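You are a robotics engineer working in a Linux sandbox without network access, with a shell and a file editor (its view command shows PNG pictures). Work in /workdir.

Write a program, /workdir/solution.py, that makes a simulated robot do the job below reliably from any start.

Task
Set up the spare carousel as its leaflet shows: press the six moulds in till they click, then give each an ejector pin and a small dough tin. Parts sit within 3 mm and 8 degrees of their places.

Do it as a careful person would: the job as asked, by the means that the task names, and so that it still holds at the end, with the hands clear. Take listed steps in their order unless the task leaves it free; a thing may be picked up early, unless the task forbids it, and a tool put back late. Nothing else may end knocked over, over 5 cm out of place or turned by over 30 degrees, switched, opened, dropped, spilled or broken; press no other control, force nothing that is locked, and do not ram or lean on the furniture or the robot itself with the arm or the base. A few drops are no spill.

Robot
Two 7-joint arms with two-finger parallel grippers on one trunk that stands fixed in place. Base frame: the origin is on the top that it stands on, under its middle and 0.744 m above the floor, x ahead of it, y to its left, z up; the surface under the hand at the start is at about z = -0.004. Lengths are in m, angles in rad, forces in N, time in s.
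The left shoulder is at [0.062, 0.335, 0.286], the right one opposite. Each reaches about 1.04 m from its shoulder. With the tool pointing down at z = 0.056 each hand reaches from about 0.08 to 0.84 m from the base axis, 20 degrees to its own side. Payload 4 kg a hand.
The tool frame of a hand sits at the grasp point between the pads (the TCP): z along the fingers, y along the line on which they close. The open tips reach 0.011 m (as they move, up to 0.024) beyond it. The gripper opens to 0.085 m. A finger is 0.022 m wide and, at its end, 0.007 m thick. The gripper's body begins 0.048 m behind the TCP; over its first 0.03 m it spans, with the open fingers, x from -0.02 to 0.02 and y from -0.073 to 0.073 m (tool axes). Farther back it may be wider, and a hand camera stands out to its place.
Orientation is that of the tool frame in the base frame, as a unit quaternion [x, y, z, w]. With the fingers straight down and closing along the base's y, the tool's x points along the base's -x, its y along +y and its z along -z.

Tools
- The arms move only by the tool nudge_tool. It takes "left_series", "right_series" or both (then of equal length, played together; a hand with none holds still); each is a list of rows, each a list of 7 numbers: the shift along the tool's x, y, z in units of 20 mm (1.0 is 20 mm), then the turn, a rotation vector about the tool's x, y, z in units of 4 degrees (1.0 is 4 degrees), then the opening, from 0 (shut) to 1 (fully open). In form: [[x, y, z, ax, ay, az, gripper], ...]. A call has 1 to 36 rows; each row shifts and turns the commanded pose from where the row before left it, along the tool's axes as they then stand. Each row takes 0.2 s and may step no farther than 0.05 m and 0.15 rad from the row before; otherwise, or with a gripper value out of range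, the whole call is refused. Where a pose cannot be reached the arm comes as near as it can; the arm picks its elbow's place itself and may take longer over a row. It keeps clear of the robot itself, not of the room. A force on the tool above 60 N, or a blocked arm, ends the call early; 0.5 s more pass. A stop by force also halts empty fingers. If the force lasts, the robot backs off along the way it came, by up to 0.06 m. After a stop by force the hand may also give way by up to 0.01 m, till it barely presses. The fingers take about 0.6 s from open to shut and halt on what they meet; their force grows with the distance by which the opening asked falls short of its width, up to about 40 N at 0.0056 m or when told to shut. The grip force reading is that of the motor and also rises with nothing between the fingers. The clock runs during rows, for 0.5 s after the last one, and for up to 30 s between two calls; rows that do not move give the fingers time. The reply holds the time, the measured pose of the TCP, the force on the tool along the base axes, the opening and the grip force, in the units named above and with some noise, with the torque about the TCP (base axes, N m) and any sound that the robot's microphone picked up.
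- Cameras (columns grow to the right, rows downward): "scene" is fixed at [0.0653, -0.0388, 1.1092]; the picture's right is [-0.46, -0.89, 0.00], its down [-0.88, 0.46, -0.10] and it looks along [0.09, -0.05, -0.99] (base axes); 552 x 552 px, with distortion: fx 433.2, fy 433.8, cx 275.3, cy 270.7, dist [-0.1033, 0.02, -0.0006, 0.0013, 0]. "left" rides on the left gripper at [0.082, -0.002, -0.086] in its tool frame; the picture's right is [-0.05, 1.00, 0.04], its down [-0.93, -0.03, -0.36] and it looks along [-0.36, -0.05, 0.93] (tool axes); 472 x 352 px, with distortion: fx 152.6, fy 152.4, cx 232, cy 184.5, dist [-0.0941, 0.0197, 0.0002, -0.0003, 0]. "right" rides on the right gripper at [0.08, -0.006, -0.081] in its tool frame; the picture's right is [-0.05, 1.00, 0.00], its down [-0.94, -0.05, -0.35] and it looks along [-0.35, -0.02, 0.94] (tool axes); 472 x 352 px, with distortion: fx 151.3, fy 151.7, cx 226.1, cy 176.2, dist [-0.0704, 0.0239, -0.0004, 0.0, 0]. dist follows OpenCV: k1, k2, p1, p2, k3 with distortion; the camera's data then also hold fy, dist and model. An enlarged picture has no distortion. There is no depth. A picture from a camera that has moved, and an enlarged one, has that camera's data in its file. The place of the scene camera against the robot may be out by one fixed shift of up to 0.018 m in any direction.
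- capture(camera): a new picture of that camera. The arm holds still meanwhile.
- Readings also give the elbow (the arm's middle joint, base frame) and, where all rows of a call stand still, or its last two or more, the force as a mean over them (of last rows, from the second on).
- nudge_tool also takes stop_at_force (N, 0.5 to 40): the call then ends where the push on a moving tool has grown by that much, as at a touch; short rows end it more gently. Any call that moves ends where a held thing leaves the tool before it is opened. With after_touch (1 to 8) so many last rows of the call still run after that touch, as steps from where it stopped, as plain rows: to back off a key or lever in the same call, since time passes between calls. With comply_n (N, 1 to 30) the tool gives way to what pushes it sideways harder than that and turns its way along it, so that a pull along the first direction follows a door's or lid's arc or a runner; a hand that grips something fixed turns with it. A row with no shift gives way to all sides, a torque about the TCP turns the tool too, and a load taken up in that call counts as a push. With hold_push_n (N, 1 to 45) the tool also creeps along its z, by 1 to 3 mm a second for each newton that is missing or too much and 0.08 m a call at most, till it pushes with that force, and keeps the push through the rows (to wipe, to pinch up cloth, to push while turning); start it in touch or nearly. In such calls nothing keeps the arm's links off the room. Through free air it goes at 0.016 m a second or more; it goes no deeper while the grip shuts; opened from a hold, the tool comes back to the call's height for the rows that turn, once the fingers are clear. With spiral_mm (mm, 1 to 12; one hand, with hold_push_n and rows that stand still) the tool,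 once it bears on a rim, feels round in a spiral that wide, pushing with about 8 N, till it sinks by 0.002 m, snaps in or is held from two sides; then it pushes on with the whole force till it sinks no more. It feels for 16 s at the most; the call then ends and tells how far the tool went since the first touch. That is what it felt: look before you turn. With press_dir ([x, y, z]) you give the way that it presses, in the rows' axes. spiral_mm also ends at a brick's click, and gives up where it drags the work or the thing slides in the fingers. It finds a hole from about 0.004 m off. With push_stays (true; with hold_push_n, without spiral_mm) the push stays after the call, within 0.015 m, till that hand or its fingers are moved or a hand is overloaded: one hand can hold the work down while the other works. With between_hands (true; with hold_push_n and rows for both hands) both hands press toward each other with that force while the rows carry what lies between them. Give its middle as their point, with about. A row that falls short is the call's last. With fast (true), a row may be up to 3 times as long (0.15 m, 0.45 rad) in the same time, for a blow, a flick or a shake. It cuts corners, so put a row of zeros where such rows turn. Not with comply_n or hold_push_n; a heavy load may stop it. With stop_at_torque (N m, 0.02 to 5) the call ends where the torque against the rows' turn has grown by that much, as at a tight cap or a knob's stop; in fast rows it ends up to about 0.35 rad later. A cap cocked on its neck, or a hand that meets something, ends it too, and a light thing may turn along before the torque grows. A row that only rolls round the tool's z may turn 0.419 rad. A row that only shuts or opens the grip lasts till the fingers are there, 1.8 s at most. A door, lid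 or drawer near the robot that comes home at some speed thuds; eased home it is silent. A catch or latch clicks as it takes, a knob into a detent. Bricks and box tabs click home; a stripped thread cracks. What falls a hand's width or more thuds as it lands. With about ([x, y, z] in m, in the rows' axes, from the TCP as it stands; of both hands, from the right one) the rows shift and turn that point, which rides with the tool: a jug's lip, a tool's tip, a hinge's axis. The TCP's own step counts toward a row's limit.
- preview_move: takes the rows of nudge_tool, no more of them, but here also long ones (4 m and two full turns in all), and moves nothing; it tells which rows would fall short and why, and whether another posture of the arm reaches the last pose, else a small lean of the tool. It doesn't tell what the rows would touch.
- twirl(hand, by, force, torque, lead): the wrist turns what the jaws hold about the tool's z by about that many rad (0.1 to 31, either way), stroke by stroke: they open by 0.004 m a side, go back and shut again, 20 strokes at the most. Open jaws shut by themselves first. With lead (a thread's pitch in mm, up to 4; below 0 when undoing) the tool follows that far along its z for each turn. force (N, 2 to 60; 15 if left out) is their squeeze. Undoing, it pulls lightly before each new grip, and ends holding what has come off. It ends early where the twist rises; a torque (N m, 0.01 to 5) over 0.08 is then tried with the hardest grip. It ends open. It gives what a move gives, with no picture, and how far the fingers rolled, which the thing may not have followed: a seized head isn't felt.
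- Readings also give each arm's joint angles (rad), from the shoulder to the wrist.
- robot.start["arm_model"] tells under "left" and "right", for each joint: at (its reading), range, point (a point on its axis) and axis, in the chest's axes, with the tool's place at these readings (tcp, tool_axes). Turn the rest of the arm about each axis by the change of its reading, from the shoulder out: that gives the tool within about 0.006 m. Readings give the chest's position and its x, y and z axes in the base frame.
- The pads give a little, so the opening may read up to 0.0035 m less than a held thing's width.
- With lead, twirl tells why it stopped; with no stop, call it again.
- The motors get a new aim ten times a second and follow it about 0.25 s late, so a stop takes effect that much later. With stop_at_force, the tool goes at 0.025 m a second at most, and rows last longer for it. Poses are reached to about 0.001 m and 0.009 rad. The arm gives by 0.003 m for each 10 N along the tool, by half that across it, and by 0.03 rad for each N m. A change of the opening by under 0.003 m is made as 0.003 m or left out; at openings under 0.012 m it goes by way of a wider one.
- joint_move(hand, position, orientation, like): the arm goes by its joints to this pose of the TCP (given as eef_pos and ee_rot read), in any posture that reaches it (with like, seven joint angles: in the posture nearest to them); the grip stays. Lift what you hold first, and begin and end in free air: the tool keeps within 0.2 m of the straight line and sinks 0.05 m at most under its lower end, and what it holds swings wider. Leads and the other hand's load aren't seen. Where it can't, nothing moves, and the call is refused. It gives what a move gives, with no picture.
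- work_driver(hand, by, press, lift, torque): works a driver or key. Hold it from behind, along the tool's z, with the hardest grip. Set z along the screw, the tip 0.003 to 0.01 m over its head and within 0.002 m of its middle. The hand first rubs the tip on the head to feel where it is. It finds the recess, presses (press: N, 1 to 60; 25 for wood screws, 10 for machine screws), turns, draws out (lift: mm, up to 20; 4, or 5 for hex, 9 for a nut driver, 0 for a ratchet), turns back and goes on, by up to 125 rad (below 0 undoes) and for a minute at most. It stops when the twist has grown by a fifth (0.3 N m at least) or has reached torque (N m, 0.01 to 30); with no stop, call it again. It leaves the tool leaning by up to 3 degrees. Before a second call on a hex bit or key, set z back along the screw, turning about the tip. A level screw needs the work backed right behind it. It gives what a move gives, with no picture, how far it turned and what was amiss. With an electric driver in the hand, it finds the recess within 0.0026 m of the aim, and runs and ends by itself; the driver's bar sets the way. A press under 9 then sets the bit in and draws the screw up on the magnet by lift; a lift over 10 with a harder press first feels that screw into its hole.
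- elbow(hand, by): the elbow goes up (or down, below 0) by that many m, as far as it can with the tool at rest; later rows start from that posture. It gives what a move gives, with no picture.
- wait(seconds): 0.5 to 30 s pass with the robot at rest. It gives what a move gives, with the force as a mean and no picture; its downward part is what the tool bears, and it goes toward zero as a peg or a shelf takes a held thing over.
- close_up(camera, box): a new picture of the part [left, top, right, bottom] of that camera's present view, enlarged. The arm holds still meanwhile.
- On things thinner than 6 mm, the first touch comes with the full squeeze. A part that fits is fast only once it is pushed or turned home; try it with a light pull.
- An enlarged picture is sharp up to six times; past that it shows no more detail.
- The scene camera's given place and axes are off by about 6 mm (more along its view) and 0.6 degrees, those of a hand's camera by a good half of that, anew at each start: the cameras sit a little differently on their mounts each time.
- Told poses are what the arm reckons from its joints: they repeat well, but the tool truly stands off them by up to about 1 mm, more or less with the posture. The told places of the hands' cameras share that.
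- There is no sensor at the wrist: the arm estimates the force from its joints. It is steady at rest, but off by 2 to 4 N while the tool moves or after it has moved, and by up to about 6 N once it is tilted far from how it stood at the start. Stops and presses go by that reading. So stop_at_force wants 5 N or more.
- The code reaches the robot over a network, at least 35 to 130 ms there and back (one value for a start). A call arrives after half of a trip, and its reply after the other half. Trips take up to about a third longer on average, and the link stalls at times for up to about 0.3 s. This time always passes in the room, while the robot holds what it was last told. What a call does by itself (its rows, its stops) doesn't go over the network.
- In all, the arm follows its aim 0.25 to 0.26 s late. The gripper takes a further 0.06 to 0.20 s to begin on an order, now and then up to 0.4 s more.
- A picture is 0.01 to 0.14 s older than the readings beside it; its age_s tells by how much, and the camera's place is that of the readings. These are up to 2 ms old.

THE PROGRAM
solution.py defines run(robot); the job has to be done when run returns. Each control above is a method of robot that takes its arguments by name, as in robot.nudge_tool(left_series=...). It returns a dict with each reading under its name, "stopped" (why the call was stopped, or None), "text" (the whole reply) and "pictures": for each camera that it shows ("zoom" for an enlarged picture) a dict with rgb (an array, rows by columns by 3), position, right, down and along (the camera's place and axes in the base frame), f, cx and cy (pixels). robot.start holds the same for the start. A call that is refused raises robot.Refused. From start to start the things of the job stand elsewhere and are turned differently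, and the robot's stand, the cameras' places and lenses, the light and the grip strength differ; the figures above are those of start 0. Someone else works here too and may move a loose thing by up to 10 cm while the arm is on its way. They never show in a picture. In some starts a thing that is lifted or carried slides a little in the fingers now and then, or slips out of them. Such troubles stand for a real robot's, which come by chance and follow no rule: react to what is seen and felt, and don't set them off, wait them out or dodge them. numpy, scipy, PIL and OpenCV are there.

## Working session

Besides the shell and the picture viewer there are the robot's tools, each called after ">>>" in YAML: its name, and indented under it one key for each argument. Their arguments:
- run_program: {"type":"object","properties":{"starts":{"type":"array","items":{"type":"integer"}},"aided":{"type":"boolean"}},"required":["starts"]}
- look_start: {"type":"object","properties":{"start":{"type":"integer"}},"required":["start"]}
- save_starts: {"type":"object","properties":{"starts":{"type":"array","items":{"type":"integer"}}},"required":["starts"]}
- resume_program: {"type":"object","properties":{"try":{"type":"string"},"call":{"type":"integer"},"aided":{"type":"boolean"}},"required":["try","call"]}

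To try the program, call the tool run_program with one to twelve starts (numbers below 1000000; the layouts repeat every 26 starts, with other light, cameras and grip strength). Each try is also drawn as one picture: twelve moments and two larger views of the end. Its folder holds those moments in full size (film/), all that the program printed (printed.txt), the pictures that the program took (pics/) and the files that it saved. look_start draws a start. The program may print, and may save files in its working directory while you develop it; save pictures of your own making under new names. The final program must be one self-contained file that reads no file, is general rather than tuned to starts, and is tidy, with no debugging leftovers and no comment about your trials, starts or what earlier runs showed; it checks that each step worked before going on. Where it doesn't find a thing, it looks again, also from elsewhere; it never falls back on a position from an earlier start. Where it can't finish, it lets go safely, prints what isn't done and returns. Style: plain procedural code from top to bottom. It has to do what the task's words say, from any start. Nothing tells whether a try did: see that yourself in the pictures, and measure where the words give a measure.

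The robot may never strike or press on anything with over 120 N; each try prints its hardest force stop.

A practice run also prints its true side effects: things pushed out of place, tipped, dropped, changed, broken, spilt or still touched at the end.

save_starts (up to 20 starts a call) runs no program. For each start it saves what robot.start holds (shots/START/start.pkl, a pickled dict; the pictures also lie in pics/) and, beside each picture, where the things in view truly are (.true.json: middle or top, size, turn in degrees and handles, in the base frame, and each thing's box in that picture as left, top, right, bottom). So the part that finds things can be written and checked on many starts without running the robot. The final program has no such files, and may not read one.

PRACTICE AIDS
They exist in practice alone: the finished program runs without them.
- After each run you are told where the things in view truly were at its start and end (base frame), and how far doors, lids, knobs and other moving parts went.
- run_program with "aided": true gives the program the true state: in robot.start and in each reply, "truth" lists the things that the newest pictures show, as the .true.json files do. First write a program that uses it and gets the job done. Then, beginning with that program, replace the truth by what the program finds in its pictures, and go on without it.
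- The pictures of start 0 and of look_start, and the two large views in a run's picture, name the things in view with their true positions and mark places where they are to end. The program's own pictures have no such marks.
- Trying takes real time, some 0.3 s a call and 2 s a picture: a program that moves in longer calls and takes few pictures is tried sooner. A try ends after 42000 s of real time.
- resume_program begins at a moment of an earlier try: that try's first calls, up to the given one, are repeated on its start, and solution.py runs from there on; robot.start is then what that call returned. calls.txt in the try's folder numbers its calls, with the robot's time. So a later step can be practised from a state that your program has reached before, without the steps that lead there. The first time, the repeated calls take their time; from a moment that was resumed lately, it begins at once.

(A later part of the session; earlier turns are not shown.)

>>> run_program:
  starts: [218,208,210,212,215,219,221,222,223,224]

```text
start 218: the program ran to its end; ended at 819 s after 520 calls; force stops 0; side effects: none; picture: runs/026_start218/film.png
truly, at the start (base frame, m): steel ejector pin middle [0.125, -0.11, 0.015], turned -86.0 degrees; small dough tin middle [0.181, -0.391, 0.008], turned 29.0 degrees; steel ejector pin middle [0.209, 0.012, 0.015], turned -82.0 degrees; small dough tin middle [0.2, -0.475, 0.008], turned 68.0 degrees; steel ejector pin middle [0.155, -0.248, 0.015], turned -136.0 degrees; small dough tin middle [0.28, -0.363, 0.008], turned 100.0 degrees; steel ejector pin middle [0.446, 0.188, 0.015], turned -10.0 degrees; small dough tin middle [0.284, -0.465, 0.008], turned 146.0 degrees; steel ejector pin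 middle [0.164, -0.172, 0.015], turned -69.0 degrees; small dough tin middle [0.386, -0.34, 0.008], turned 12.0 degrees; steel ejector pin middle [0.472, 0.131, 0.015], turned -84.0 degrees; small dough tin middle [0.406, -0.417, 0.008], turned 95.0 degrees; small nylon mould middle [0.192, 0.125, 0.013], turned 159.0 degrees; small nylon mould middle [0.066, 0.138, 0.013], turned -6.0 degrees; small nylon mould middle [0.297, 0.038, 0.013], turned -99.0 degrees; small nylon mould middle [0.297, 0.169, 0.013], turned -18.0 degrees
truly, at the end (base frame, m): small dough tin middle [0.329, -0.293, 0.069], turned 68.0 degrees; small dough tin middle [0.248, -0.26, 0.069], turned 139.0 degrees; small dough tin middle [0.236, -0.173, 0.069], turned -143.0 degrees; steel ejector pin middle [0.237, -0.172, 0.04], turned -63.0 degrees; small dough tin middle [0.306, -0.12, 0.069], turned -140.0 degrees; small dough tin middle [0.4, -0.24, 0.069], turned 82.0 degrees; steel ejector pin middle [0.329, -0.294, 0.04], turned -47.0 degrees; small dough tin middle [0.387, -0.154, 0.069], turned 145.0 degrees; small nylon mould middle [0.388, -0.153, 0.053], turned 120.0 degrees; small nylon mould middle [0.248, -0.26, 0.053], turned -16.0 degrees; small nylon mould middle [0.307, -0.119, 0.053], turned -122.0 degrees; small nylon mould middle [0.399, -0.241, 0.053], turned -22.0 degrees; small nylon mould middle [0.329, -0.294, 0.053], turned -41.0 degrees; small nylon mould middle [0.237, -0.173, 0.053], turned 164.0 degrees; steel nozzle middle [0.121, 0.615, 0.023], turned -80.0 degrees; steel nozzle middle [0.179, 0.625, 0.023], turned -80.0 degrees
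-1.3] op 54.2/17 q3 -0.02 
   #513 808 r nudge n2 d[ 6.4 -0.2 14.2] g51.4  -> [ 0.3339 -0.2933  0.1096] F[0.5, -1.7, -1.2] op 54.2/17 q3 -0.02 
   #514 810 r nudge n8 d[ 6.2 -0.4 14.4] g51.4 {'stop_at_force': 5} -> [ 0.3352 -0.2925  0.0938] F[0.3, -2.1, -0.4] op 54.2/17 q3 -0.02 
   #515 811 r nudge n2 d[0. 0. 0.] g63.4  -> [ 0.3352 -0.2926  0.0938] F[0.4, -2.1, -0.4] op 63.2/0 q3 -0.02 
   #516 812 r nudge n3 d[-15.7  -0.  -40. ] g63.4  -> [ 0.3352 -0.2929  0.1369] F[-2.1, -1.6, -2.9] op 63.2/0 q3 -0.02 
   #517 814 r nudge n3 d[  4.3  -0.2 -58. ] g63.4  -> [ 0.3601 -0.2885  0.1891] F[-1.8, -1.0, -2.3] op 63.2/0 q3 -0.02 
   #518 look
SEATED tin [1.05 1.   0.  ] 0.79
   #519 817 r jm [ 0.3058 -0.5267  0.2797] q [-0.68  0.19 -0.01  1.75  0.01  1.39  0.01] -> [ 0.3059 -0.5267  0.2802] F[0.6, -0.7, -1.5] op 63.2/0 q3 -0.01 
   #520 819 r jm [ 0.0863 -0.6289  0.37  ] q [-1.48 -0.03 -0.    1.69 -0.    1.48 -0.  ] -> [ 0.0853 -0.6286  0.3698] F[2.5, -1.1, -1.0] op 63.2/0 q3 0.15 
END #520
=========================================================================================================================================================================================================================================================================================================================================================================================================================================================================================================================================================================================================================================================================================================================================================================================================================================================================================================================================================================================================================================================================================================================================================================================================================================================================================================================================================================================================================================================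===================================================================================================

start 208: the program ran to its end; ended at 4789 s after 1200 calls; force stops 0; side effects: small pin was dropped, not set down; picture: runs/026_start208/film.png
truly, at the start (base frame, m): steel ejector pin middle [0.072, 0.091, 0.014], turned -92.0 degrees; small dough tin middle [0.188, -0.467, 0.008], turned 22.0 degrees; steel ejector pin middle [0.472, -0.16, 0.014], turned 128.0 degrees; small dough tin middle [0.191, -0.54, 0.008], turned 1.0 degrees; steel ejector pin middle [0.049, -0.109, 0.014], turned 3.0 degrees; small dough tin middle [0.26, -0.472, 0.008], turned 121.0 degrees; steel ejector pin middle [0.147, -0.095, 0.014], turned -144.0 degrees; small dough tin middle [0.233, -0.594, 0.008], turned 75.0 degrees; steel ejector pin middle [0.253, -0.011, 0.014], turned 170.0 degrees; small dough tin middle [0.37, -0.502, 0.008], turned -14.0 degrees; steel ejector pin middle [0.507, 0.152, 0.014], turned 154.0 degrees; small dough tin middle [0.305, -0.591, 0.008], turned -2.0 degrees; small nylon mould middle [0.166, -0.224, 0.012], turned 70.0 degrees; small nylon mould middle [0.191, 0.045, 0.012], turned 6.0 degrees; small nylon mould middle [0.364, -0.012, 0.012], turned -133.0 degrees; small nylon mould middle [0.451, 0.102, 0.012], turned -175.0 degrees
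truly, at the end (base frame, m): steel ejector pin middle [0.391, -0.212, 0.038], turned 172.0 degrees; small dough tin middle [0.188, -0.467, 0.008], turned 22.0 degrees; small dough tin middle [0.235, -0.27, 0.065], turned 72.0 degrees; small dough tin middle [0.249, -0.188, 0.065], turned -164.0 degrees; small dough tin middle [0.298, -0.322, 0.065], turned 130.0 degrees; small dough tin middle [0.39, -0.212, 0.065], turned 36.0 degrees; steel ejector pin middle [0.377, -0.293, 0.038], turned 116.0 degrees; small dough tin middle [0.376, -0.294, 0.065], turned 58.0 degrees; small nylon mould middle [0.235, -0.269, 0.05], turned -3.0 degrees; small nylon mould middle [0.391, -0.212, 0.05], turned -44.0 degrees; small nylon mould middle [0.25, -0.188, 0.05], turned -143.0 degrees; small nylon mould middle [0.377, -0.294, 0.05], turned 139.0 degrees; small nylon mould middle [0.299, -0.322, 0.05], turned -132.0 degrees; small nylon mould middle [0.327, -0.159, 0.05], turned 172.0 degrees; steel nozzle middle [0.32, 0.631, 0.026], turned -98.0 degrees; steel nozzle middle [0.384, 0.622, 0.026], turned -98.0 degrees
-2.6, 0.4, -0.9] op 50.4/19 q3 -0.00 
   #1194 4779 r nudge n9 d[ 4.3  0.8 17.1] g48.4 {'stop_at_force': 5} -> [ 0.2394 -0.2686  0.0903] F[-4.3, 0.0, 1.6] op 50.4/19 q3 -0.00 
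   #1195 4780 r nudge n2 d[0. 0. 0.] g60.4  -> [ 0.2393 -0.2686  0.0902] F[-4.3, -0.2, -0.4] op 60.4/0 q3 -0.00 
   #1196 4781 r nudge n3 d[ -9.3   0.  -42. ] g60.4  -> [ 0.239  -0.2687  0.133 ] F[-2.2, -0.8, -1.7] op 60.4/0 q3 -0.01 
   #1197 4782 r nudge n3 d[ -3.5  -0.7 -57.6] g60.4  -> [ 0.2474 -0.2648  0.1902] F[-3.0, 0.1, -1.2] op 60.4/0 q3 -0.01 
   #1198 look
SEATED tin [ 0.7  -0.35  0.  ] 0.75
   #1199 4786 r jm [ 0.2816 -0.4744  0.2723] q [-0.58  0.02 -0.    1.97  0.    1.26  0.01] -> [ 0.2818 -0.4748  0.2725] F[-2.4, 1.5, -0.8] op 60.4/0 q3 0.20 
   #1200 4789 r jm [ 0.0863 -0.6289  0.37  ] q [-1.48 -0.03 -0.    1.69 -0.    1.48 -0.  ] -> [ 0.0859 -0.6288  0.37  ] F[-1.8, -0.2, -0.6] op 60.4/0 q3 0.24 
Not done: 1 of the six seats lack their pin.
Not done: 1 of the six seats lack their tin.
END #1200
============================================================================================================================================================================================================================================================================================================================================================================================================================================================================================================================================================================================================================================================================================================================================================================================================================================================================================================================================================================================================================================================================================================================================================================================================================================================================================================================================================================================================================================================================================================================================================

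start 210: the program ran to its end; ended at 703 s after 464 calls; force stops 0; side effects: none; picture: runs/026_start210/film.png
truly, at the start (base frame, m): steel ejector pin middle [0.31, -0.724, 0.011], turned -87.0 degrees; small dough tin middle [0.335, -0.857, 0.004], turned -163.0 degrees; steel ejector pin middle [0.271, -0.638, 0.011], turned 150.0 degrees; small dough tin middle [0.322, -0.93, 0.004], turned 137.0 degrees; steel ejector pin middle [0.312, -0.261, 0.011], turned -69.0 degrees; small dough tin middle [0.415, -0.814, 0.004], turned -88.0 degrees; steel ejector pin middle [0.534, -0.738, 0.011], turned -72.0 degrees; small dough tin middle [0.42, -0.93, 0.004], turned 68.0 degrees; steel ejector pin middle [0.618, -0.255, 0.011], turned -62.0 degrees; small dough tin middle [0.528, -0.815, 0.004], turned 6.0 degrees; steel ejector pin middle [0.241, -0.545, 0.011], turned 50.0 degrees; small dough tin middle [0.533, -0.902, 0.004], turned -79.0 degrees; small nylon mould middle [0.139, -0.458, 0.009], turned -64.0 degrees; small nylon mould middle [0.243, -0.299, 0.009], turned -24.0 degrees; small nylon mould middle [0.195, -0.618, 0.009], turned -66.0 degrees; small nylon mould middle [0.35, -0.377, 0.009], turned -63.0 degrees
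truly, at the end (base frame, m): small dough tin middle [0.436, -0.696, 0.065], turned -143.0 degrees; steel ejector pin middle [0.339, -0.576, 0.036], turned 119.0 degrees; small dough tin middle [0.339, -0.576, 0.065], turned 166.0 degrees; steel ejector pin middle [0.506, -0.639, 0.036], turned -117.0 degrees; small dough tin middle [0.505, -0.639, 0.065], turned -69.0 degrees; small dough tin middle [0.408, -0.519, 0.065], turned 98.0 degrees; steel ejector pin middle [0.354, -0.664, 0.036], turned 152.0 degrees; small dough tin middle [0.491, -0.551, 0.065], turned 25.0 degrees; steel ejector pin middle [0.492, -0.551, 0.036], turned 76.0 degrees; small dough tin middle [0.353, -0.664, 0.065], turned -77.0 degrees; small nylon mould middle [0.437, -0.696, 0.049], turned -53.0 degrees; small nylon mould middle [0.339, -0.576, 0.049], turned -64.0 degrees; small nylon mould middle [0.492, -0.551, 0.049], turned -36.0 degrees; small nylon mould middle [0.408, -0.52, 0.049], turned -83.0 degrees; small nylon mould middle [0.506, -0.639, 0.049], turned 179.0 degrees; small nylon mould middle [0.353, -0.664, 0.049], turned 103.0 degrees
-0.9765] [ 0.2152 -0.0022 -0.9766] share 0.63
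AIM target [-0.15 -0.05  0.  ]
   #457 692 r nudge n4 d[51.  -0.  10.8] g52.2  -> [ 0.3515 -0.6627  0.123 ] F[1.8, 0.2, -0.2] op 54.8/18 q3 0.02 
   #458 693 r nudge n2 d[-3.5 -0.3 15.1] g52.2  -> [ 0.3521 -0.6617  0.1075] F[2.1, 0.9, -1.4] op 54.8/17 q3 0.04 
   #459 695 r nudge n9 d[-3.6  0.6 17.4] g52.2 {'stop_at_force': 5} -> [ 0.3512 -0.6621  0.0901] F[1.5, 0.4, -0.5] op 54.8/17 q3 0.02 
   #460 697 r nudge n2 d[0. 0. 0.] g64.2  -> [ 0.3513 -0.6621  0.0903] F[1.4, 0.3, -0.5] op 64.8/0 q3 0.02 
   #461 698 r nudge n3 d[  9.   -0.2 -42. ] g64.2  -> [ 0.3511 -0.6621  0.1333] F[-0.4, 0.5, -0.8] op 64.8/0 q3 0.03 
   #462 699 r nudge n4 d[-20.6  -0.3 -57.2] g64.2  -> [ 0.3315 -0.6377  0.1849] F[0.8, -0.2, -1.0] op 64.8/0 q3 0.04 
   #463 look
SEATED tin [-0.25  0.3   0.  ] 0.77
   #464 703 r jm [ 0.0863 -0.6289  0.37  ] q [-1.48 -0.03 -0.    1.69 -0.    1.48 -0.  ] -> [ 0.0862 -0.6288  0.3703] F[0.8, -0.6, 0.5] op 64.8/0 q3 0.20 
END #464
=======================================================================================================================================================================================================================================================================================================================================================================================================================================================================================================================================================================================================================================================================================================================================================================================================================================================================================================================================================================================================================================================================================================================================================================================================================================================================================================================================================================================================================================================================================================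=====================================================

start 212: the program ran to its end; ended at 1209 s after 617 calls; force stops 0; side effects: none; picture: runs/026_start212/film.png
truly, at the start (base frame, m): steel ejector pin middle [0.201, -0.171, 0.016], turned 148.0 degrees; small dough tin middle [0.245, -0.293, 0.009], turned 90.0 degrees; steel ejector pin middle [0.223, 0.053, 0.016], turned 34.0 degrees; small dough tin middle [0.297, -0.406, 0.009], turned 36.0 degrees; steel ejector pin middle [0.439, 0.066, 0.016], turned -4.0 degrees; small dough tin middle [0.312, -0.288, 0.009], turned 47.0 degrees; steel ejector pin middle [0.097, -0.117, 0.016], turned -75.0 degrees; small dough tin middle [0.364, -0.328, 0.009], turned 105.0 degrees; steel ejector pin middle [0.12, 0.0, 0.016], turned 127.0 degrees; small dough tin middle [0.397, -0.233, 0.009], turned -24.0 degrees; steel ejector pin middle [0.476, 0.077, 0.016], turned -83.0 degrees; small dough tin middle [0.429, -0.304, 0.009], turned -21.0 degrees; small nylon mould middle [0.508, 0.272, 0.014], turned 60.0 degrees; small nylon mould middle [0.167, 0.273, 0.014], turned -65.0 degrees; small nylon mould middle [0.256, 0.227, 0.014], turned -166.0 degrees; small nylon mould middle [0.36, 0.255, 0.014], turned -125.0 degrees
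truly, at the end (base frame, m): small dough tin middle [0.328, 0.035, 0.068], turned 110.0 degrees; small dough tin middle [0.351, -0.135, 0.068], turned 81.0 degrees; small dough tin middle [0.419, -0.082, 0.068], turned 67.0 degrees; small dough tin middle [0.26, -0.018, 0.068], turned 164.0 degrees; small dough tin middle [0.407, 0.003, 0.068], turned -5.0 degrees; small dough tin middle [0.272, -0.103, 0.068], turned 39.0 degrees; small nylon mould middle [0.351, -0.134, 0.052], turned -95.0 degrees; small nylon mould middle [0.419, -0.082, 0.052], turned -46.0 degrees; small nylon mould middle [0.328, 0.035, 0.052], turned 175.0 degrees; small nylon mould middle [0.261, -0.017, 0.052], turned -129.0 degrees; small nylon mould middle [0.407, 0.003, 0.052], turned 102.0 degrees; small nylon mould middle [0.272, -0.102, 0.052], turned 113.0 degrees; push bar middle [0.127, 0.582, 0.015], turned -65.0 degrees; bar rest middle [0.127, 0.582, 0.003], turned -65.0 degrees; steel nozzle middle [0.184, 0.783, 0.024], turned -67.0 degrees; white piston middle [0.167, 0.441, 0.048], turned -82.0 degrees
p 52.9/20 q3 0.01 
   #610 1197 l nudge n10 d[-0.1 -0.2 18.2] g49.8 {'stop_at_force': 5} -> [0.3278 0.0349 0.0913] F[2.3, -0.9, 1.6] op 52.9/20 q3 0.01 
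   #611 1198 l nudge n2 d[0. 0. 0.] g61.8  -> [0.3271 0.0352 0.091 ] F[1.5, 0.3, -0.1] op 62.4/0 q3 0.01 
   #612 1200 l nudge n3 d[ -0.1   0.  -43. ] g61.8  -> [0.3271 0.0355 0.134 ] F[1.3, -1.4, 0.4] op 62.4/0 q3 0.00 
   #613 1201 l nudge n3 d[-11.7  -0.3 -56.9] g61.8  -> [0.3199 0.0445 0.1911] F[0.3, -1.6, -2.6] op 62.4/0 q3 -0.00 
   #614 look
SEATED tin [-0.15 -0.1   0.  ] 0.74
   #615 1204 l jm [0.4273 0.3086 0.2527] q [ 0.06  0.2  -0.    1.82 -0.    1.12  0.03] -> [0.4278 0.3086 0.2526] F[0.2, 0.3, -0.2] op 62.4/0 q3 0.01 
   #616 1206 l jm [0.3167 0.5517 0.3128] q [-0.71  0.09 -0.    1.75 -0.    1.3   0.01] -> [0.3164 0.5522 0.313 ] F[2.1, 0.8, 0.4] op 62.4/0 q3 0.11 
   #617 1209 l jm [0.0863 0.6289 0.37  ] q [-1.48 -0.03 -0.    1.69 -0.    1.48  0.  ] -> [0.0867 0.6284 0.3701] F[-0.2, -1.0, 1.0] op 62.4/0 q3 0.09 
END #617
============================================================================================================================================================================================================================================================================================================================================================================================================================================================================================================================================================================================================================================================================================================================================================================================================================================================================================================================================================================================================================================================================================================================================================================================================================================================================================================================================================================================================================================================================================================================================================

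start 215: the program ran to its end; ended at 2075 s after 710 calls; force stops 0; side effects: none; picture: runs/026_start215/film.png
truly, at the start (base frame, m): steel ejector pin middle [0.49, -0.328, 0.013], turned 99.0 degrees; small dough tin middle [0.349, -0.55, 0.003], turned 86.0 degrees; steel ejector pin middle [0.46, 0.055, 0.008], turned -107.0 degrees; small dough tin middle [0.383, -0.653, 0.003], turned 50.0 degrees; steel ejector pin middle [0.567, -0.388, 0.008], turned 41.0 degrees; small dough tin middle [0.431, -0.53, 0.003], turned -178.0 degrees; steel ejector pin middle [0.206, -0.383, 0.008], turned 177.0 degrees; small dough tin middle [0.454, -0.646, 0.003], turned 106.0 degrees; steel ejector pin middle [0.197, -0.264, 0.008], turned 166.0 degrees; small dough tin middle [0.501, -0.541, 0.003], turned 68.0 degrees; steel ejector pin middle [0.217, -0.102, 0.008], turned 54.0 degrees; small dough tin middle [0.522, -0.612, 0.003], turned -38.0 degrees; small nylon mould middle [0.06, -0.176, 0.006], turned 166.0 degrees; small nylon mould middle [0.099, -0.019, 0.006], turned 179.0 degrees; small nylon mould middle [0.345, -0.056, 0.006], turned -85.0 degrees; small nylon mould middle [0.198, -0.002, 0.006], turned -31.0 degrees
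truly, at the end (base frame, m): small dough tin middle [0.348, -0.353, 0.062], turned 96.0 degrees; steel ejector pin middle [0.43, -0.383, 0.031], turned -170.0 degrees; small dough tin middle [0.429, -0.382, 0.057], turned 81.0 degrees; small dough tin middle [0.488, -0.328, 0.057], turned -149.0 degrees; small dough tin middle [0.394, -0.227, 0.057], turned 167.0 degrees; small dough tin middle [0.471, -0.25, 0.057], turned 109.0 degrees; small dough tin middle [0.335, -0.28, 0.057], turned 2.0 degrees; small nylon mould middle [0.353, -0.359, 0.042], turned 86.0 degrees; small nylon mould middle [0.43, -0.383, 0.042], turned 150.0 degrees; small nylon mould middle [0.489, -0.328, 0.042], turned -121.0 degrees; small nylon mould middle [0.395, -0.226, 0.042], turned -81.0 degrees; small nylon mould middle [0.471, -0.25, 0.042], turned -116.0 degrees; small nylon mould middle [0.336, -0.281, 0.042], turned 127.0 degrees; steel nozzle middle [0.261, 0.548, 0.019], turned -77.0 degrees; steel nozzle middle [0.202, 0.535, 0.019], turned -77.0 degrees; steel nozzle middle [0.142, 0.521, 0.019], turned -77.0 degrees
 3] NONE mould  | pin  | tin  0.0s
SEARCH #703 tin [ 0.3    -0.9647  0.    ]
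   #704 2028 r jm [ 0.285  -0.8647  0.24  ] q [-1.17  0.7   0.    1.06 -0.    1.38 -1.64] -> [ 0.2847 -0.8648  0.2399] F[1.3, 0.1, 1.1] op 85.3/0 q3 0.05 
   #705 look
   #706 2033 r jm [ 0.2652 -0.8726  0.24  ] q [-1.21  0.7   0.    1.06 -0.    1.38  0.  ] -> [ 0.2652 -0.8728  0.2399] F[1.2, -0.4, 0.1] op 85.3/0 q3 0.02 
   #707 look
   #708 2039 r jm [ 0.2451 -0.8797  0.24  ] q [-1.25  0.7   0.    1.06  0.    1.38  1.64] -> [ 0.2448 -0.8794  0.2401] F[1.1, -1.5, -0.5] op 85.3/0 q3 -0.03 
   #709 look
  TUMBLED 38.0s 0.39 [  398. -1043.   -15.] [0.95 0.16 0.26] 0.39 [  399. -1042.   -19.] [0.95 0.17 0.24]
FOUND #709 tin 
PLAN #709 tin [3, 3, 3, 2, 3, 3] NONE mould  | pin  | tin  0.0s
STAGE FAILED tin
   #710 2075 r jm [ 0.0863 -0.6289  0.37  ] q [-1.48 -0.03 -0.    1.69 -0.    1.48 -0.  ] -> [ 0.0863 -0.6287  0.3702] F[1.1, -0.9, -0.1] op 85.3/0 q3 0.15 
Not done: 1 of the six seats lack their tin.
END #710
======================================================================================================================================================================================================================================================================================================================================================================================================================================================================================================================================================================================================================================================================================================================================================================================================================================================================================================================================================================================================================================================================================================================================================================================================================================================================================================================================================================================================================================================================================================================================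======================

start 219: the program ran to its end; ended at 873 s after 523 calls; force stops 0; side effects: none; picture: runs/026_start219/film.png
truly, at the start (base frame, m): steel ejector pin middle [0.125, -0.21, 0.01], turned 123.0 degrees; small dough tin middle [0.175, -0.353, 0.003], turned -72.0 degrees; steel ejector pin middle [0.374, 0.097, 0.01], turned -112.0 degrees; small dough tin middle [0.198, -0.418, 0.003], turned 128.0 degrees; steel ejector pin middle [0.154, -0.029, 0.01], turned -121.0 degrees; small dough tin middle [0.262, -0.344, 0.003], turned -38.0 degrees; steel ejector pin middle [0.327, 0.091, 0.01], turned 93.0 degrees; small dough tin middle [0.265, -0.432, 0.003], turned -4.0 degrees; steel ejector pin middle [0.094, 0.19, 0.01], turned 109.0 degrees; small dough tin middle [0.364, -0.332, 0.003], turned 157.0 degrees; steel ejector pin middle [0.269, 0.094, 0.01], turned -132.0 degrees; small dough tin middle [0.374, -0.404, 0.003], turned 179.0 degrees; small nylon mould middle [0.233, 0.233, 0.008], turned 151.0 degrees; small nylon mould middle [0.534, 0.208, 0.008], turned 86.0 degrees; small nylon mould middle [0.03, 0.1, 0.008], turned 72.0 degrees; small nylon mould middle [0.343, 0.146, 0.008], turned -125.0 degrees
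truly, at the end (base frame, m): small dough tin middle [0.298, -0.046, 0.062], turned -133.0 degrees; small dough tin middle [0.222, -0.176, 0.062], turned -164.0 degrees; small dough tin middle [0.223, -0.088, 0.062], turned -38.0 degrees; small dough tin middle [0.296, -0.219, 0.062], turned 56.0 degrees; steel ejector pin middle [0.222, -0.175, 0.034], turned 169.0 degrees; small dough tin middle [0.372, -0.176, 0.062], turned 167.0 degrees; small dough tin middle [0.372, -0.091, 0.062], turned -113.0 degrees; small nylon mould middle [0.223, -0.089, 0.047], turned 142.0 degrees; small nylon mould middle [0.298, -0.047, 0.047], turned 103.0 degrees; small nylon mould middle [0.222, -0.175, 0.047], turned 61.0 degrees; small nylon mould middle [0.297, -0.219, 0.047], turned -167.0 degrees; small nylon mould middle [0.372, -0.177, 0.047], turned -60.0 degrees; small nylon mould middle [0.372, -0.09, 0.047], turned 94.0 degrees; steel nozzle middle [0.165, 0.757, 0.017], turned -95.0 degrees; push bar middle [0.226, 0.594, 0.01], turned -92.0 degrees; steel nozzle middle [0.222, 0.752, 0.017], turned -95.0 degrees
17 q3 -0.02 
   #516 860 l nudge n9 d[ 3.9  0.3 16.4] g50.4 {'stop_at_force': 5} -> [ 0.3006 -0.0484  0.0873] F[0.5, 3.0, -2.7] op 53.0/18 q3 -0.03 
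   #517 862 l nudge n2 d[0. 0. 0.] g62.4  -> [ 0.3006 -0.0484  0.0872] F[0.6, 3.1, -2.6] op 62.6/0 q3 -0.03 
   #518 863 l nudge n3 d[ -8.8   0.3 -42.1] g62.4  -> [ 0.301  -0.0487  0.1303] F[0.8, 3.1, -2.4] op 62.6/0 q3 -0.03 
   #519 864 l nudge n3 d[ -3.5   0.6 -56.3] g62.4  -> [ 0.3046 -0.0556  0.1869] F[-0.2, 2.4, -3.1] op 62.6/0 q3 -0.04 
   #520 look
SEATED tin [0.25 0.2  0.  ] 0.80
   #521 867 l jm [0.4693 0.2585 0.2631] q [ 0.17  0.39 -0.02  1.52  0.02  1.37  0.01] -> [0.4688 0.2588 0.2627] F[0.8, 2.1, -4.1] op 62.6/0 q3 -0.01 
   #522 870 l jm [0.3468 0.5507 0.3246] q [-0.66  0.18 -0.01  1.6   0.01  1.43  0.01] -> [0.3467 0.5506 0.3244] F[1.1, 1.3, -1.3] op 62.6/0 q3 -0.01 
   #523 873 l jm [0.0863 0.6289 0.37  ] q [-1.48 -0.03 -0.    1.69 -0.    1.48  0.  ] -> [0.0859 0.6287 0.37  ] F[2.1, 1.6, -3.1] op 62.6/0 q3 0.22 
END #523
============================================================================================================================================================================================================================================================================================================================================================================================================================================================================================================================================================================================================================================================================================================================================================================================================================================================================================================================================================================================================================================================================================================================================================================================================================================================================================================================================================================================================================================================================================================================================================

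start 221: the program ran to its end; ended at 1519 s after 695 calls; force stops 0; side effects: none; picture: runs/026_start221/film.png
truly, at the start (base frame, m): steel ejector pin middle [0.048, -0.16, 0.013], turned 37.0 degrees; small dough tin middle [0.123, -0.483, 0.007], turned 165.0 degrees; steel ejector pin middle [0.423, -0.156, 0.013], turned -79.0 degrees; small dough tin middle [0.095, -0.543, 0.007], turned 163.0 degrees; steel ejector pin middle [0.442, -0.096, 0.013], turned -137.0 degrees; small dough tin middle [0.206, -0.512, 0.007], turned 93.0 degrees; steel ejector pin middle [0.2, -0.144, 0.013], turned 111.0 degrees; small dough tin middle [0.178, -0.608, 0.007], turned -126.0 degrees; steel ejector pin middle [0.491, -0.058, 0.013], turned -31.0 degrees; small dough tin middle [0.278, -0.534, 0.007], turned 45.0 degrees; steel ejector pin middle [0.16, 0.023, 0.013], turned 27.0 degrees; small dough tin middle [0.254, -0.603, 0.007], turned -32.0 degrees; small nylon mould middle [0.34, 0.05, 0.011], turned -83.0 degrees; small nylon mould middle [0.26, 0.069, 0.011], turned -94.0 degrees; small nylon mould middle [0.32, -0.023, 0.011], turned -117.0 degrees; small nylon mould middle [0.414, 0.016, 0.011], turned -146.0 degrees
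truly, at the end (base frame, m): small dough tin middle [0.199, -0.302, 0.064], turned -116.0 degrees; small dough tin middle [0.263, -0.356, 0.064], turned -134.0 degrees; small dough tin middle [0.214, -0.22, 0.064], turned -177.0 degrees; small dough tin middle [0.357, -0.245, 0.064], turned -36.0 degrees; small dough tin middle [0.342, -0.328, 0.064], turned 85.0 degrees; steel ejector pin middle [0.358, -0.245, 0.037], turned 37.0 degrees; small dough tin middle [0.293, -0.191, 0.064], turned 58.0 degrees; small nylon mould middle [0.358, -0.245, 0.049], turned 150.0 degrees; small nylon mould middle [0.215, -0.219, 0.049], turned -134.0 degrees; small nylon mould middle [0.2, -0.302, 0.049], turned -97.0 degrees; small nylon mould middle [0.264, -0.356, 0.049], turned 159.0 degrees; small nylon mould middle [0.343, -0.328, 0.049], turned -7.0 degrees; small nylon mould middle [0.294, -0.191, 0.049], turned -94.0 degrees; steel nozzle middle [0.313, 0.593, 0.023], turned -107.0 degrees; steel nozzle middle [0.373, 0.575, 0.023], turned -107.0 degrees; dark baking tray middle [0.199, -0.554, 0.0], turned -114.0 degrees
.0, 0.4, -2.8] op 51.7/17 q3 0.00 
   #688 1507 r nudge n2 d[ 5.5  0.3 11.9] g49.3  -> [ 0.2071 -0.3001  0.106 ] F[-0.8, 1.3, 1.0] op 51.7/17 q3 0.00 
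   #689 1510 r nudge n9 d[ 5.9  0.4 15.3] g49.3 {'stop_at_force': 5} -> [ 0.2073 -0.3004  0.0893] F[0.0, 1.0, 0.0] op 51.7/17 q3 0.00 
   #690 1511 r nudge n2 d[0. 0. 0.] g61.3  -> [ 0.2073 -0.3004  0.0893] F[-0.4, 0.8, -0.1] op 61.2/0 q3 0.00 
   #691 1512 r nudge n3 d[-16.   -0.1 -39.9] g61.3  -> [ 0.2073 -0.3002  0.1326] F[0.5, 0.9, -0.7] op 61.2/0 q3 -0.00 
   #692 1513 r nudge n3 d[  4.1   0.2 -59.2] g61.3  -> [ 0.2329 -0.2961  0.1858] F[-0.3, -0.5, -1.8] op 61.2/0 q3 -0.00 
   #693 look
SEATED tin [0.9 0.  0. ] 0.80
   #694 1516 r jm [ 0.2632 -0.4843  0.2659] q [-0.65  0.07 -0.    1.95 -0.    1.31 -0.  ] -> [ 0.2633 -0.4847  0.2657] F[0.2, 0.4, -0.2] op 61.2/0 q3 0.10 
   #695 1519 r jm [ 0.0863 -0.6289  0.37  ] q [-1.48 -0.03 -0.    1.69 -0.    1.48 -0.  ] -> [ 0.0862 -0.6285  0.3701] F[0.2, 1.1, 0.0] op 61.2/0 q3 0.13 
END #695
============================================================================================================================================================================================================================================================================================================================================================================================================================================================================================================================================================================================================================================================================================================================================================================================================================================================================================================================================================================================================================================================================================================================================================================================================================================================================================================================================================================================================================================================================================================================================================

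start 222: the program ran to its end; ended at 808 s after 503 calls; force stops 0; side effects: none; picture: runs/026_start222/film.png
truly, at the start (base frame, m): steel ejector pin middle [0.203, 0.06, 0.012], turned 54.0 degrees; small dough tin middle [0.268, -0.209, 0.006], turned -153.0 degrees; steel ejector pin middle [0.453, 0.08, 0.012], turned 38.0 degrees; small dough tin middle [0.262, -0.276, 0.006], turned -104.0 degrees; steel ejector pin middle [0.217, 0.309, 0.012], turned -50.0 degrees; small dough tin middle [0.344, -0.204, 0.006], turned -101.0 degrees; steel ejector pin middle [0.121, 0.241, 0.012], turned 96.0 degrees; small dough tin middle [0.344, -0.288, 0.006], turned -134.0 degrees; steel ejector pin middle [0.345, 0.2, 0.012], turned 101.0 degrees; small dough tin middle [0.415, -0.196, 0.006], turned -1.0 degrees; steel ejector pin middle [0.109, 0.067, 0.012], turned 107.0 degrees; small dough tin middle [0.428, -0.278, 0.006], turned -39.0 degrees; small nylon mould middle [0.027, 0.167, 0.01], turned 63.0 degrees; small nylon mould middle [0.187, 0.236, 0.01], turned -76.0 degrees; small nylon mould middle [0.158, -0.024, 0.01], turned 120.0 degrees; small nylon mould middle [0.293, 0.289, 0.01], turned 53.0 degrees
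truly, at the end (base frame, m): small dough tin middle [0.409, 0.031, 0.063], turned -104.0 degrees; small dough tin middle [0.331, 0.06, 0.063], turned -84.0 degrees; steel ejector pin middle [0.358, -0.106, 0.036], turned -90.0 degrees; small dough tin middle [0.423, -0.053, 0.063], turned -102.0 degrees; steel ejector pin middle [0.279, -0.076, 0.036], turned 163.0 degrees; small dough tin middle [0.279, -0.077, 0.063], turned -95.0 degrees; small dough tin middle [0.358, -0.106, 0.063], turned 39.0 degrees; small dough tin middle [0.265, 0.006, 0.063], turned 10.0 degrees; small nylon mould middle [0.279, -0.076, 0.048], turned -56.0 degrees; small nylon mould middle [0.359, -0.106, 0.048], turned -95.0 degrees; small nylon mould middle [0.331, 0.061, 0.048], turned 114.0 degrees; small nylon mould middle [0.424, -0.052, 0.048], turned 22.0 degrees; small nylon mould middle [0.266, 0.007, 0.048], turned -163.0 degrees; small nylon mould middle [0.41, 0.031, 0.048], turned 70.0 degrees; push bar middle [0.153, 0.62, 0.014], turned -85.0 degrees; bar rest middle [0.153, 0.62, 0.0], turned -85.0 degrees
/17 q3 -0.01 
   #496 796 r nudge n9 d[ 3.4 -0.5 15.9] g49.4 {'stop_at_force': 5} -> [0.4114 0.0346 0.0887] F[-0.6, 0.5, 1.9] op 51.5/17 q3 -0.01 
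   #497 798 r nudge n2 d[0. 0. 0.] g61.4  -> [0.4112 0.0343 0.0885] F[0.4, -0.5, 0.0] op 61.6/0 q3 -0.01 
   #498 799 r nudge n3 d[ -9.  -0. -42.] g61.4  -> [0.4114 0.0344 0.1319] F[0.6, -0.4, -1.9] op 61.6/0 q3 -0.01 
   #499 800 r nudge n3 d[ -3.2   0.5 -55.8] g61.4  -> [0.4171 0.04   0.187 ] F[0.3, -0.5, -1.0] op 61.6/0 q3 -0.02 
   #500 look
SEATED tin [-0.1  0.5  0. ] 0.82
   #501 803 r jm [ 0.5155 -0.3127  0.2709] q [ 0.04  0.48 -0.01  1.35  0.02  1.45  0.03] -> [ 0.5152 -0.3131  0.2708] F[2.4, 3.5, 0.7] op 61.6/0 q3 0.01 
   #502 806 r jm [ 0.3465 -0.5829  0.333 ] q [-0.72  0.23 -0.01  1.52  0.01  1.47  0.02] -> [ 0.3463 -0.5831  0.3321] F[1.5, 1.3, 0.1] op 61.6/0 q3 0.03 
   #503 808 r jm [ 0.0863 -0.6289  0.37  ] q [-1.48 -0.03 -0.    1.69 -0.    1.48 -0.  ] -> [ 0.0855 -0.6289  0.3695] F[2.3, 0.1, 0.5] op 61.6/0 q3 0.19 
END #503
============================================================================================================================================================================================================================================================================================================================================================================================================================================================================================================================================================================================================================================================================================================================================================================================================================================================================================================================================================================================================================================================================================================================================================================================================================================================================================================================================================================================================================================================================================================================================================

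start 223: the program ran to its end; ended at 808 s after 509 calls; force stops 0; side effects: none; picture: runs/026_start223/film.png
truly, at the start (base frame, m): steel ejector pin middle [0.177, -0.267, 0.012], turned 149.0 degrees; small dough tin middle [0.073, -0.566, 0.005], turned -168.0 degrees; steel ejector pin middle [0.151, -0.316, 0.012], turned -134.0 degrees; small dough tin middle [0.11, -0.626, 0.005], turned -167.0 degrees; steel ejector pin middle [0.45, -0.237, 0.012], turned -102.0 degrees; small dough tin middle [0.197, -0.56, 0.005], turned 174.0 degrees; steel ejector pin middle [0.504, -0.062, 0.012], turned -9.0 degrees; small dough tin middle [0.175, -0.663, 0.005], turned 93.0 degrees; steel ejector pin middle [0.481, 0.035, 0.012], turned -4.0 degrees; small dough tin middle [0.267, -0.539, 0.005], turned -25.0 degrees; steel ejector pin middle [0.129, -0.139, 0.012], turned 39.0 degrees; small dough tin middle [0.247, -0.624, 0.005], turned 91.0 degrees; small nylon mould middle [0.141, -0.056, 0.01], turned 155.0 degrees; small nylon mould middle [0.251, -0.015, 0.01], turned 24.0 degrees; small nylon mould middle [0.583, -0.088, 0.01], turned -105.0 degrees; small nylon mould middle [0.318, -0.06, 0.01], turned -86.0 degrees
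truly, at the end (base frame, m): small dough tin middle [0.229, -0.355, 0.067], turned -88.0 degrees; small dough tin middle [0.322, -0.229, 0.067], turned -66.0 degrees; small dough tin middle [0.239, -0.266, 0.067], turned -107.0 degrees; steel ejector pin middle [0.322, -0.229, 0.038], turned -22.0 degrees; small dough tin middle [0.385, -0.372, 0.067], turned 153.0 degrees; steel ejector pin middle [0.386, -0.371, 0.038], turned -88.0 degrees; small dough tin middle [0.394, -0.282, 0.067], turned 15.0 degrees; small dough tin middle [0.303, -0.407, 0.067], turned 132.0 degrees; small nylon mould middle [0.385, -0.371, 0.051], turned 54.0 degrees; small nylon mould middle [0.303, -0.408, 0.051], turned -56.0 degrees; small nylon mould middle [0.23, -0.355, 0.051], turned 176.0 degrees; small nylon mould middle [0.395, -0.282, 0.051], turned -95.0 degrees; small nylon mould middle [0.322, -0.229, 0.051], turned -133.0 degrees; small nylon mould middle [0.24, -0.265, 0.051], turned -105.0 degrees; steel nozzle middle [0.42, 0.518, 0.022], turned -93.0 degrees; dark baking tray middle [0.184, -0.599, -0.002], turned -88.0 degrees
7, -1.0] op 54.8/16 q3 -0.04 
   #502 796 r nudge n3 d[ 3.3 -0.1 16.5] g52.9  -> [ 0.2341 -0.3559  0.1086] F[-1.0, -1.0, 0.4] op 54.8/16 q3 -0.04 
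   #503 798 r nudge n9 d[ 3.8 -0.2 16.3] g52.9 {'stop_at_force': 5} -> [ 0.2343 -0.356   0.0926] F[-2.1, -0.7, -0.2] op 54.8/16 q3 0.01 
   #504 800 r nudge n2 d[0. 0. 0.] g64.9  -> [ 0.2344 -0.356   0.0927] F[-1.7, -1.6, 2.3] op 65.1/0 q3 0.00 
   #505 801 r nudge n3 d[ -8.7  -0.3 -42.1] g64.9  -> [ 0.235  -0.356   0.1351] F[-0.3, -1.5, -1.7] op 65.1/0 q3 0.01 
   #506 802 r nudge n3 d[ -3.3  -0.3 -57.2] g64.9  -> [ 0.2429 -0.3571  0.1926] F[-1.0, 0.1, 0.0] op 65.1/0 q3 0.01 
   #507 look
SEATED tin [ 0.   -0.05  0.  ] 0.79
   #508 805 r jm [ 0.2359 -0.5182  0.2733] q [-0.82  0.    0.    1.98 -0.    1.26 -0.  ] -> [ 0.236  -0.5187  0.2733] F[0.7, 0.6, -0.8] op 65.1/0 q3 0.34 
   #509 808 r jm [ 0.0863 -0.6289  0.37  ] q [-1.48 -0.03 -0.    1.69 -0.    1.48 -0.  ] -> [ 0.0853 -0.6289  0.3697] F[-0.5, -0.4, -1.3] op 65.1/0 q3 0.24 
END #509
============================================================================================================================================================================================================================================================================================================================================================================================================================================================================================================================================================================================================================================================================================================================================================================================================================================================================================================================================================================================================================================================================================================================================================================================================================================================================================================================================================================================================================================================================================================================================================

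start 224: the program ran to its end; ended at 952 s after 551 calls; force stops 1, the hardest at 76 N; side effects: none; picture: runs/026_start224/film.png
truly, at the start (base frame, m): steel ejector pin middle [0.299, -0.464, 0.014], turned -36.0 degrees; small dough tin middle [0.01, -0.953, 0.008], turned 118.0 degrees; steel ejector pin middle [0.368, -0.459, 0.014], turned 90.0 degrees; small dough tin middle [0.048, -1.037, 0.008], turned -52.0 degrees; steel ejector pin middle [0.031, -0.567, 0.014], turned 167.0 degrees; small dough tin middle [0.11, -0.9, 0.008], turned 168.0 degrees; steel ejector pin middle [0.104, -0.59, 0.014], turned 79.0 degrees; small dough tin middle [0.141, -0.999, 0.008], turned 116.0 degrees; steel ejector pin middle [0.405, -0.284, 0.014], turned 7.0 degrees; small dough tin middle [0.193, -0.908, 0.008], turned 128.0 degrees; steel ejector pin middle [0.047, -0.498, 0.014], turned -117.0 degrees; small dough tin middle [0.213, -0.979, 0.008], turned -165.0 degrees; small nylon mould middle [0.214, -0.435, 0.012], turned -8.0 degrees; small nylon mould middle [0.128, -0.428, 0.012], turned 58.0 degrees; small nylon mould middle [-0.085, -0.349, 0.012], turned -159.0 degrees; small nylon mould middle [0.262, -0.372, 0.012], turned -110.0 degrees
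truly, at the end (base frame, m): steel ejector pin middle [0.198, -0.787, 0.036], turned -66.0 degrees; small dough tin middle [0.136, -0.737, 0.062], turned 127.0 degrees; steel ejector pin middle [0.136, -0.738, 0.036], turned -3.0 degrees; small dough tin middle [0.283, -0.679, 0.062], turned -21.0 degrees; small dough tin middle [0.148, -0.659, 0.062], turned 168.0 degrees; small dough tin middle [0.22, -0.63, 0.062], turned 145.0 degrees; steel ejector pin middle [0.283, -0.68, 0.036], turned -10.0 degrees; small dough tin middle [0.198, -0.787, 0.062], turned 137.0 degrees; small dough tin middle [0.272, -0.757, 0.062], turned -145.0 degrees; small nylon mould middle [0.147, -0.66, 0.048], turned -131.0 degrees; small nylon mould middle [0.283, -0.679, 0.048], turned 29.0 degrees; small nylon mould middle [0.272, -0.758, 0.048], turned -33.0 degrees; small nylon mould middle [0.136, -0.738, 0.048], turned -119.0 degrees; small nylon mould middle [0.198, -0.787, 0.048], turned -99.0 degrees; small nylon mould middle [0.221, -0.63, 0.048], turned -139.0 degrees; steel nozzle middle [0.298, 0.179, 0.025], turned -122.0 degrees
e, trunk or arm so far: 49 N']
   #546 947 r nudge n2 d[0. 0. 0.] g58.1  -> [ 0.1991 -0.7876  0.0864] F[0.1, 0.5, -0.3] op 58.4/0 q3 0.01 ['hardest press of base, trunk or arm so far: 49 N']
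   #547 948 r nudge n3 d[ -0.2  -0.  -43. ] g58.1  -> [ 0.1987 -0.787   0.1304] F[-1.5, 3.8, -0.7] op 58.4/0 q3 0.01 ['hardest press of base, trunk or arm so far: 49 N']
   #548 949 r nudge n3 d[-11.7  -0.3 -55.8] g58.1  -> [ 0.1955 -0.7764  0.1855] F[0.4, 1.9, 1.7] op 58.4/0 q3 0.02 ['hardest press of base, trunk or arm so far: 49 N']
   #549 look
SEATED tin [-0.45  0.25  0.  ] 0.76
   #550 952 r jm [ 0.0863 -0.6289  0.37  ] q [-1.48 -0.03 -0.    1.69 -0.    1.48 -0.  ] -> [ 0.0857 -0.6283  0.3697] F[0.8, 0.3, 0.6] op 58.4/0 q3 0.09 ['hardest press of base, trunk or arm so far: 49 N']
   #551 952 r jm [ 0.0863 -0.6289  0.37  ] q [-1.48 -0.03 -0.    1.69 -0.    1.48 -0.  ] -> [ 0.0861 -0.6289  0.3695] F[0.3, 0.7, 0.7] op 58.4/0 q3 0.09 ['hardest press of base, trunk or arm so far: 49 N']
END #551
============================================================================================================================================================================================================================================================================================================================================================================================================================================================================================================================================================================================================================================================================================================================================================================================================================================================================================================================================================================================================================================================================================================================================================================================================================================================================================================================================================================================================================================================================================================================================================
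```

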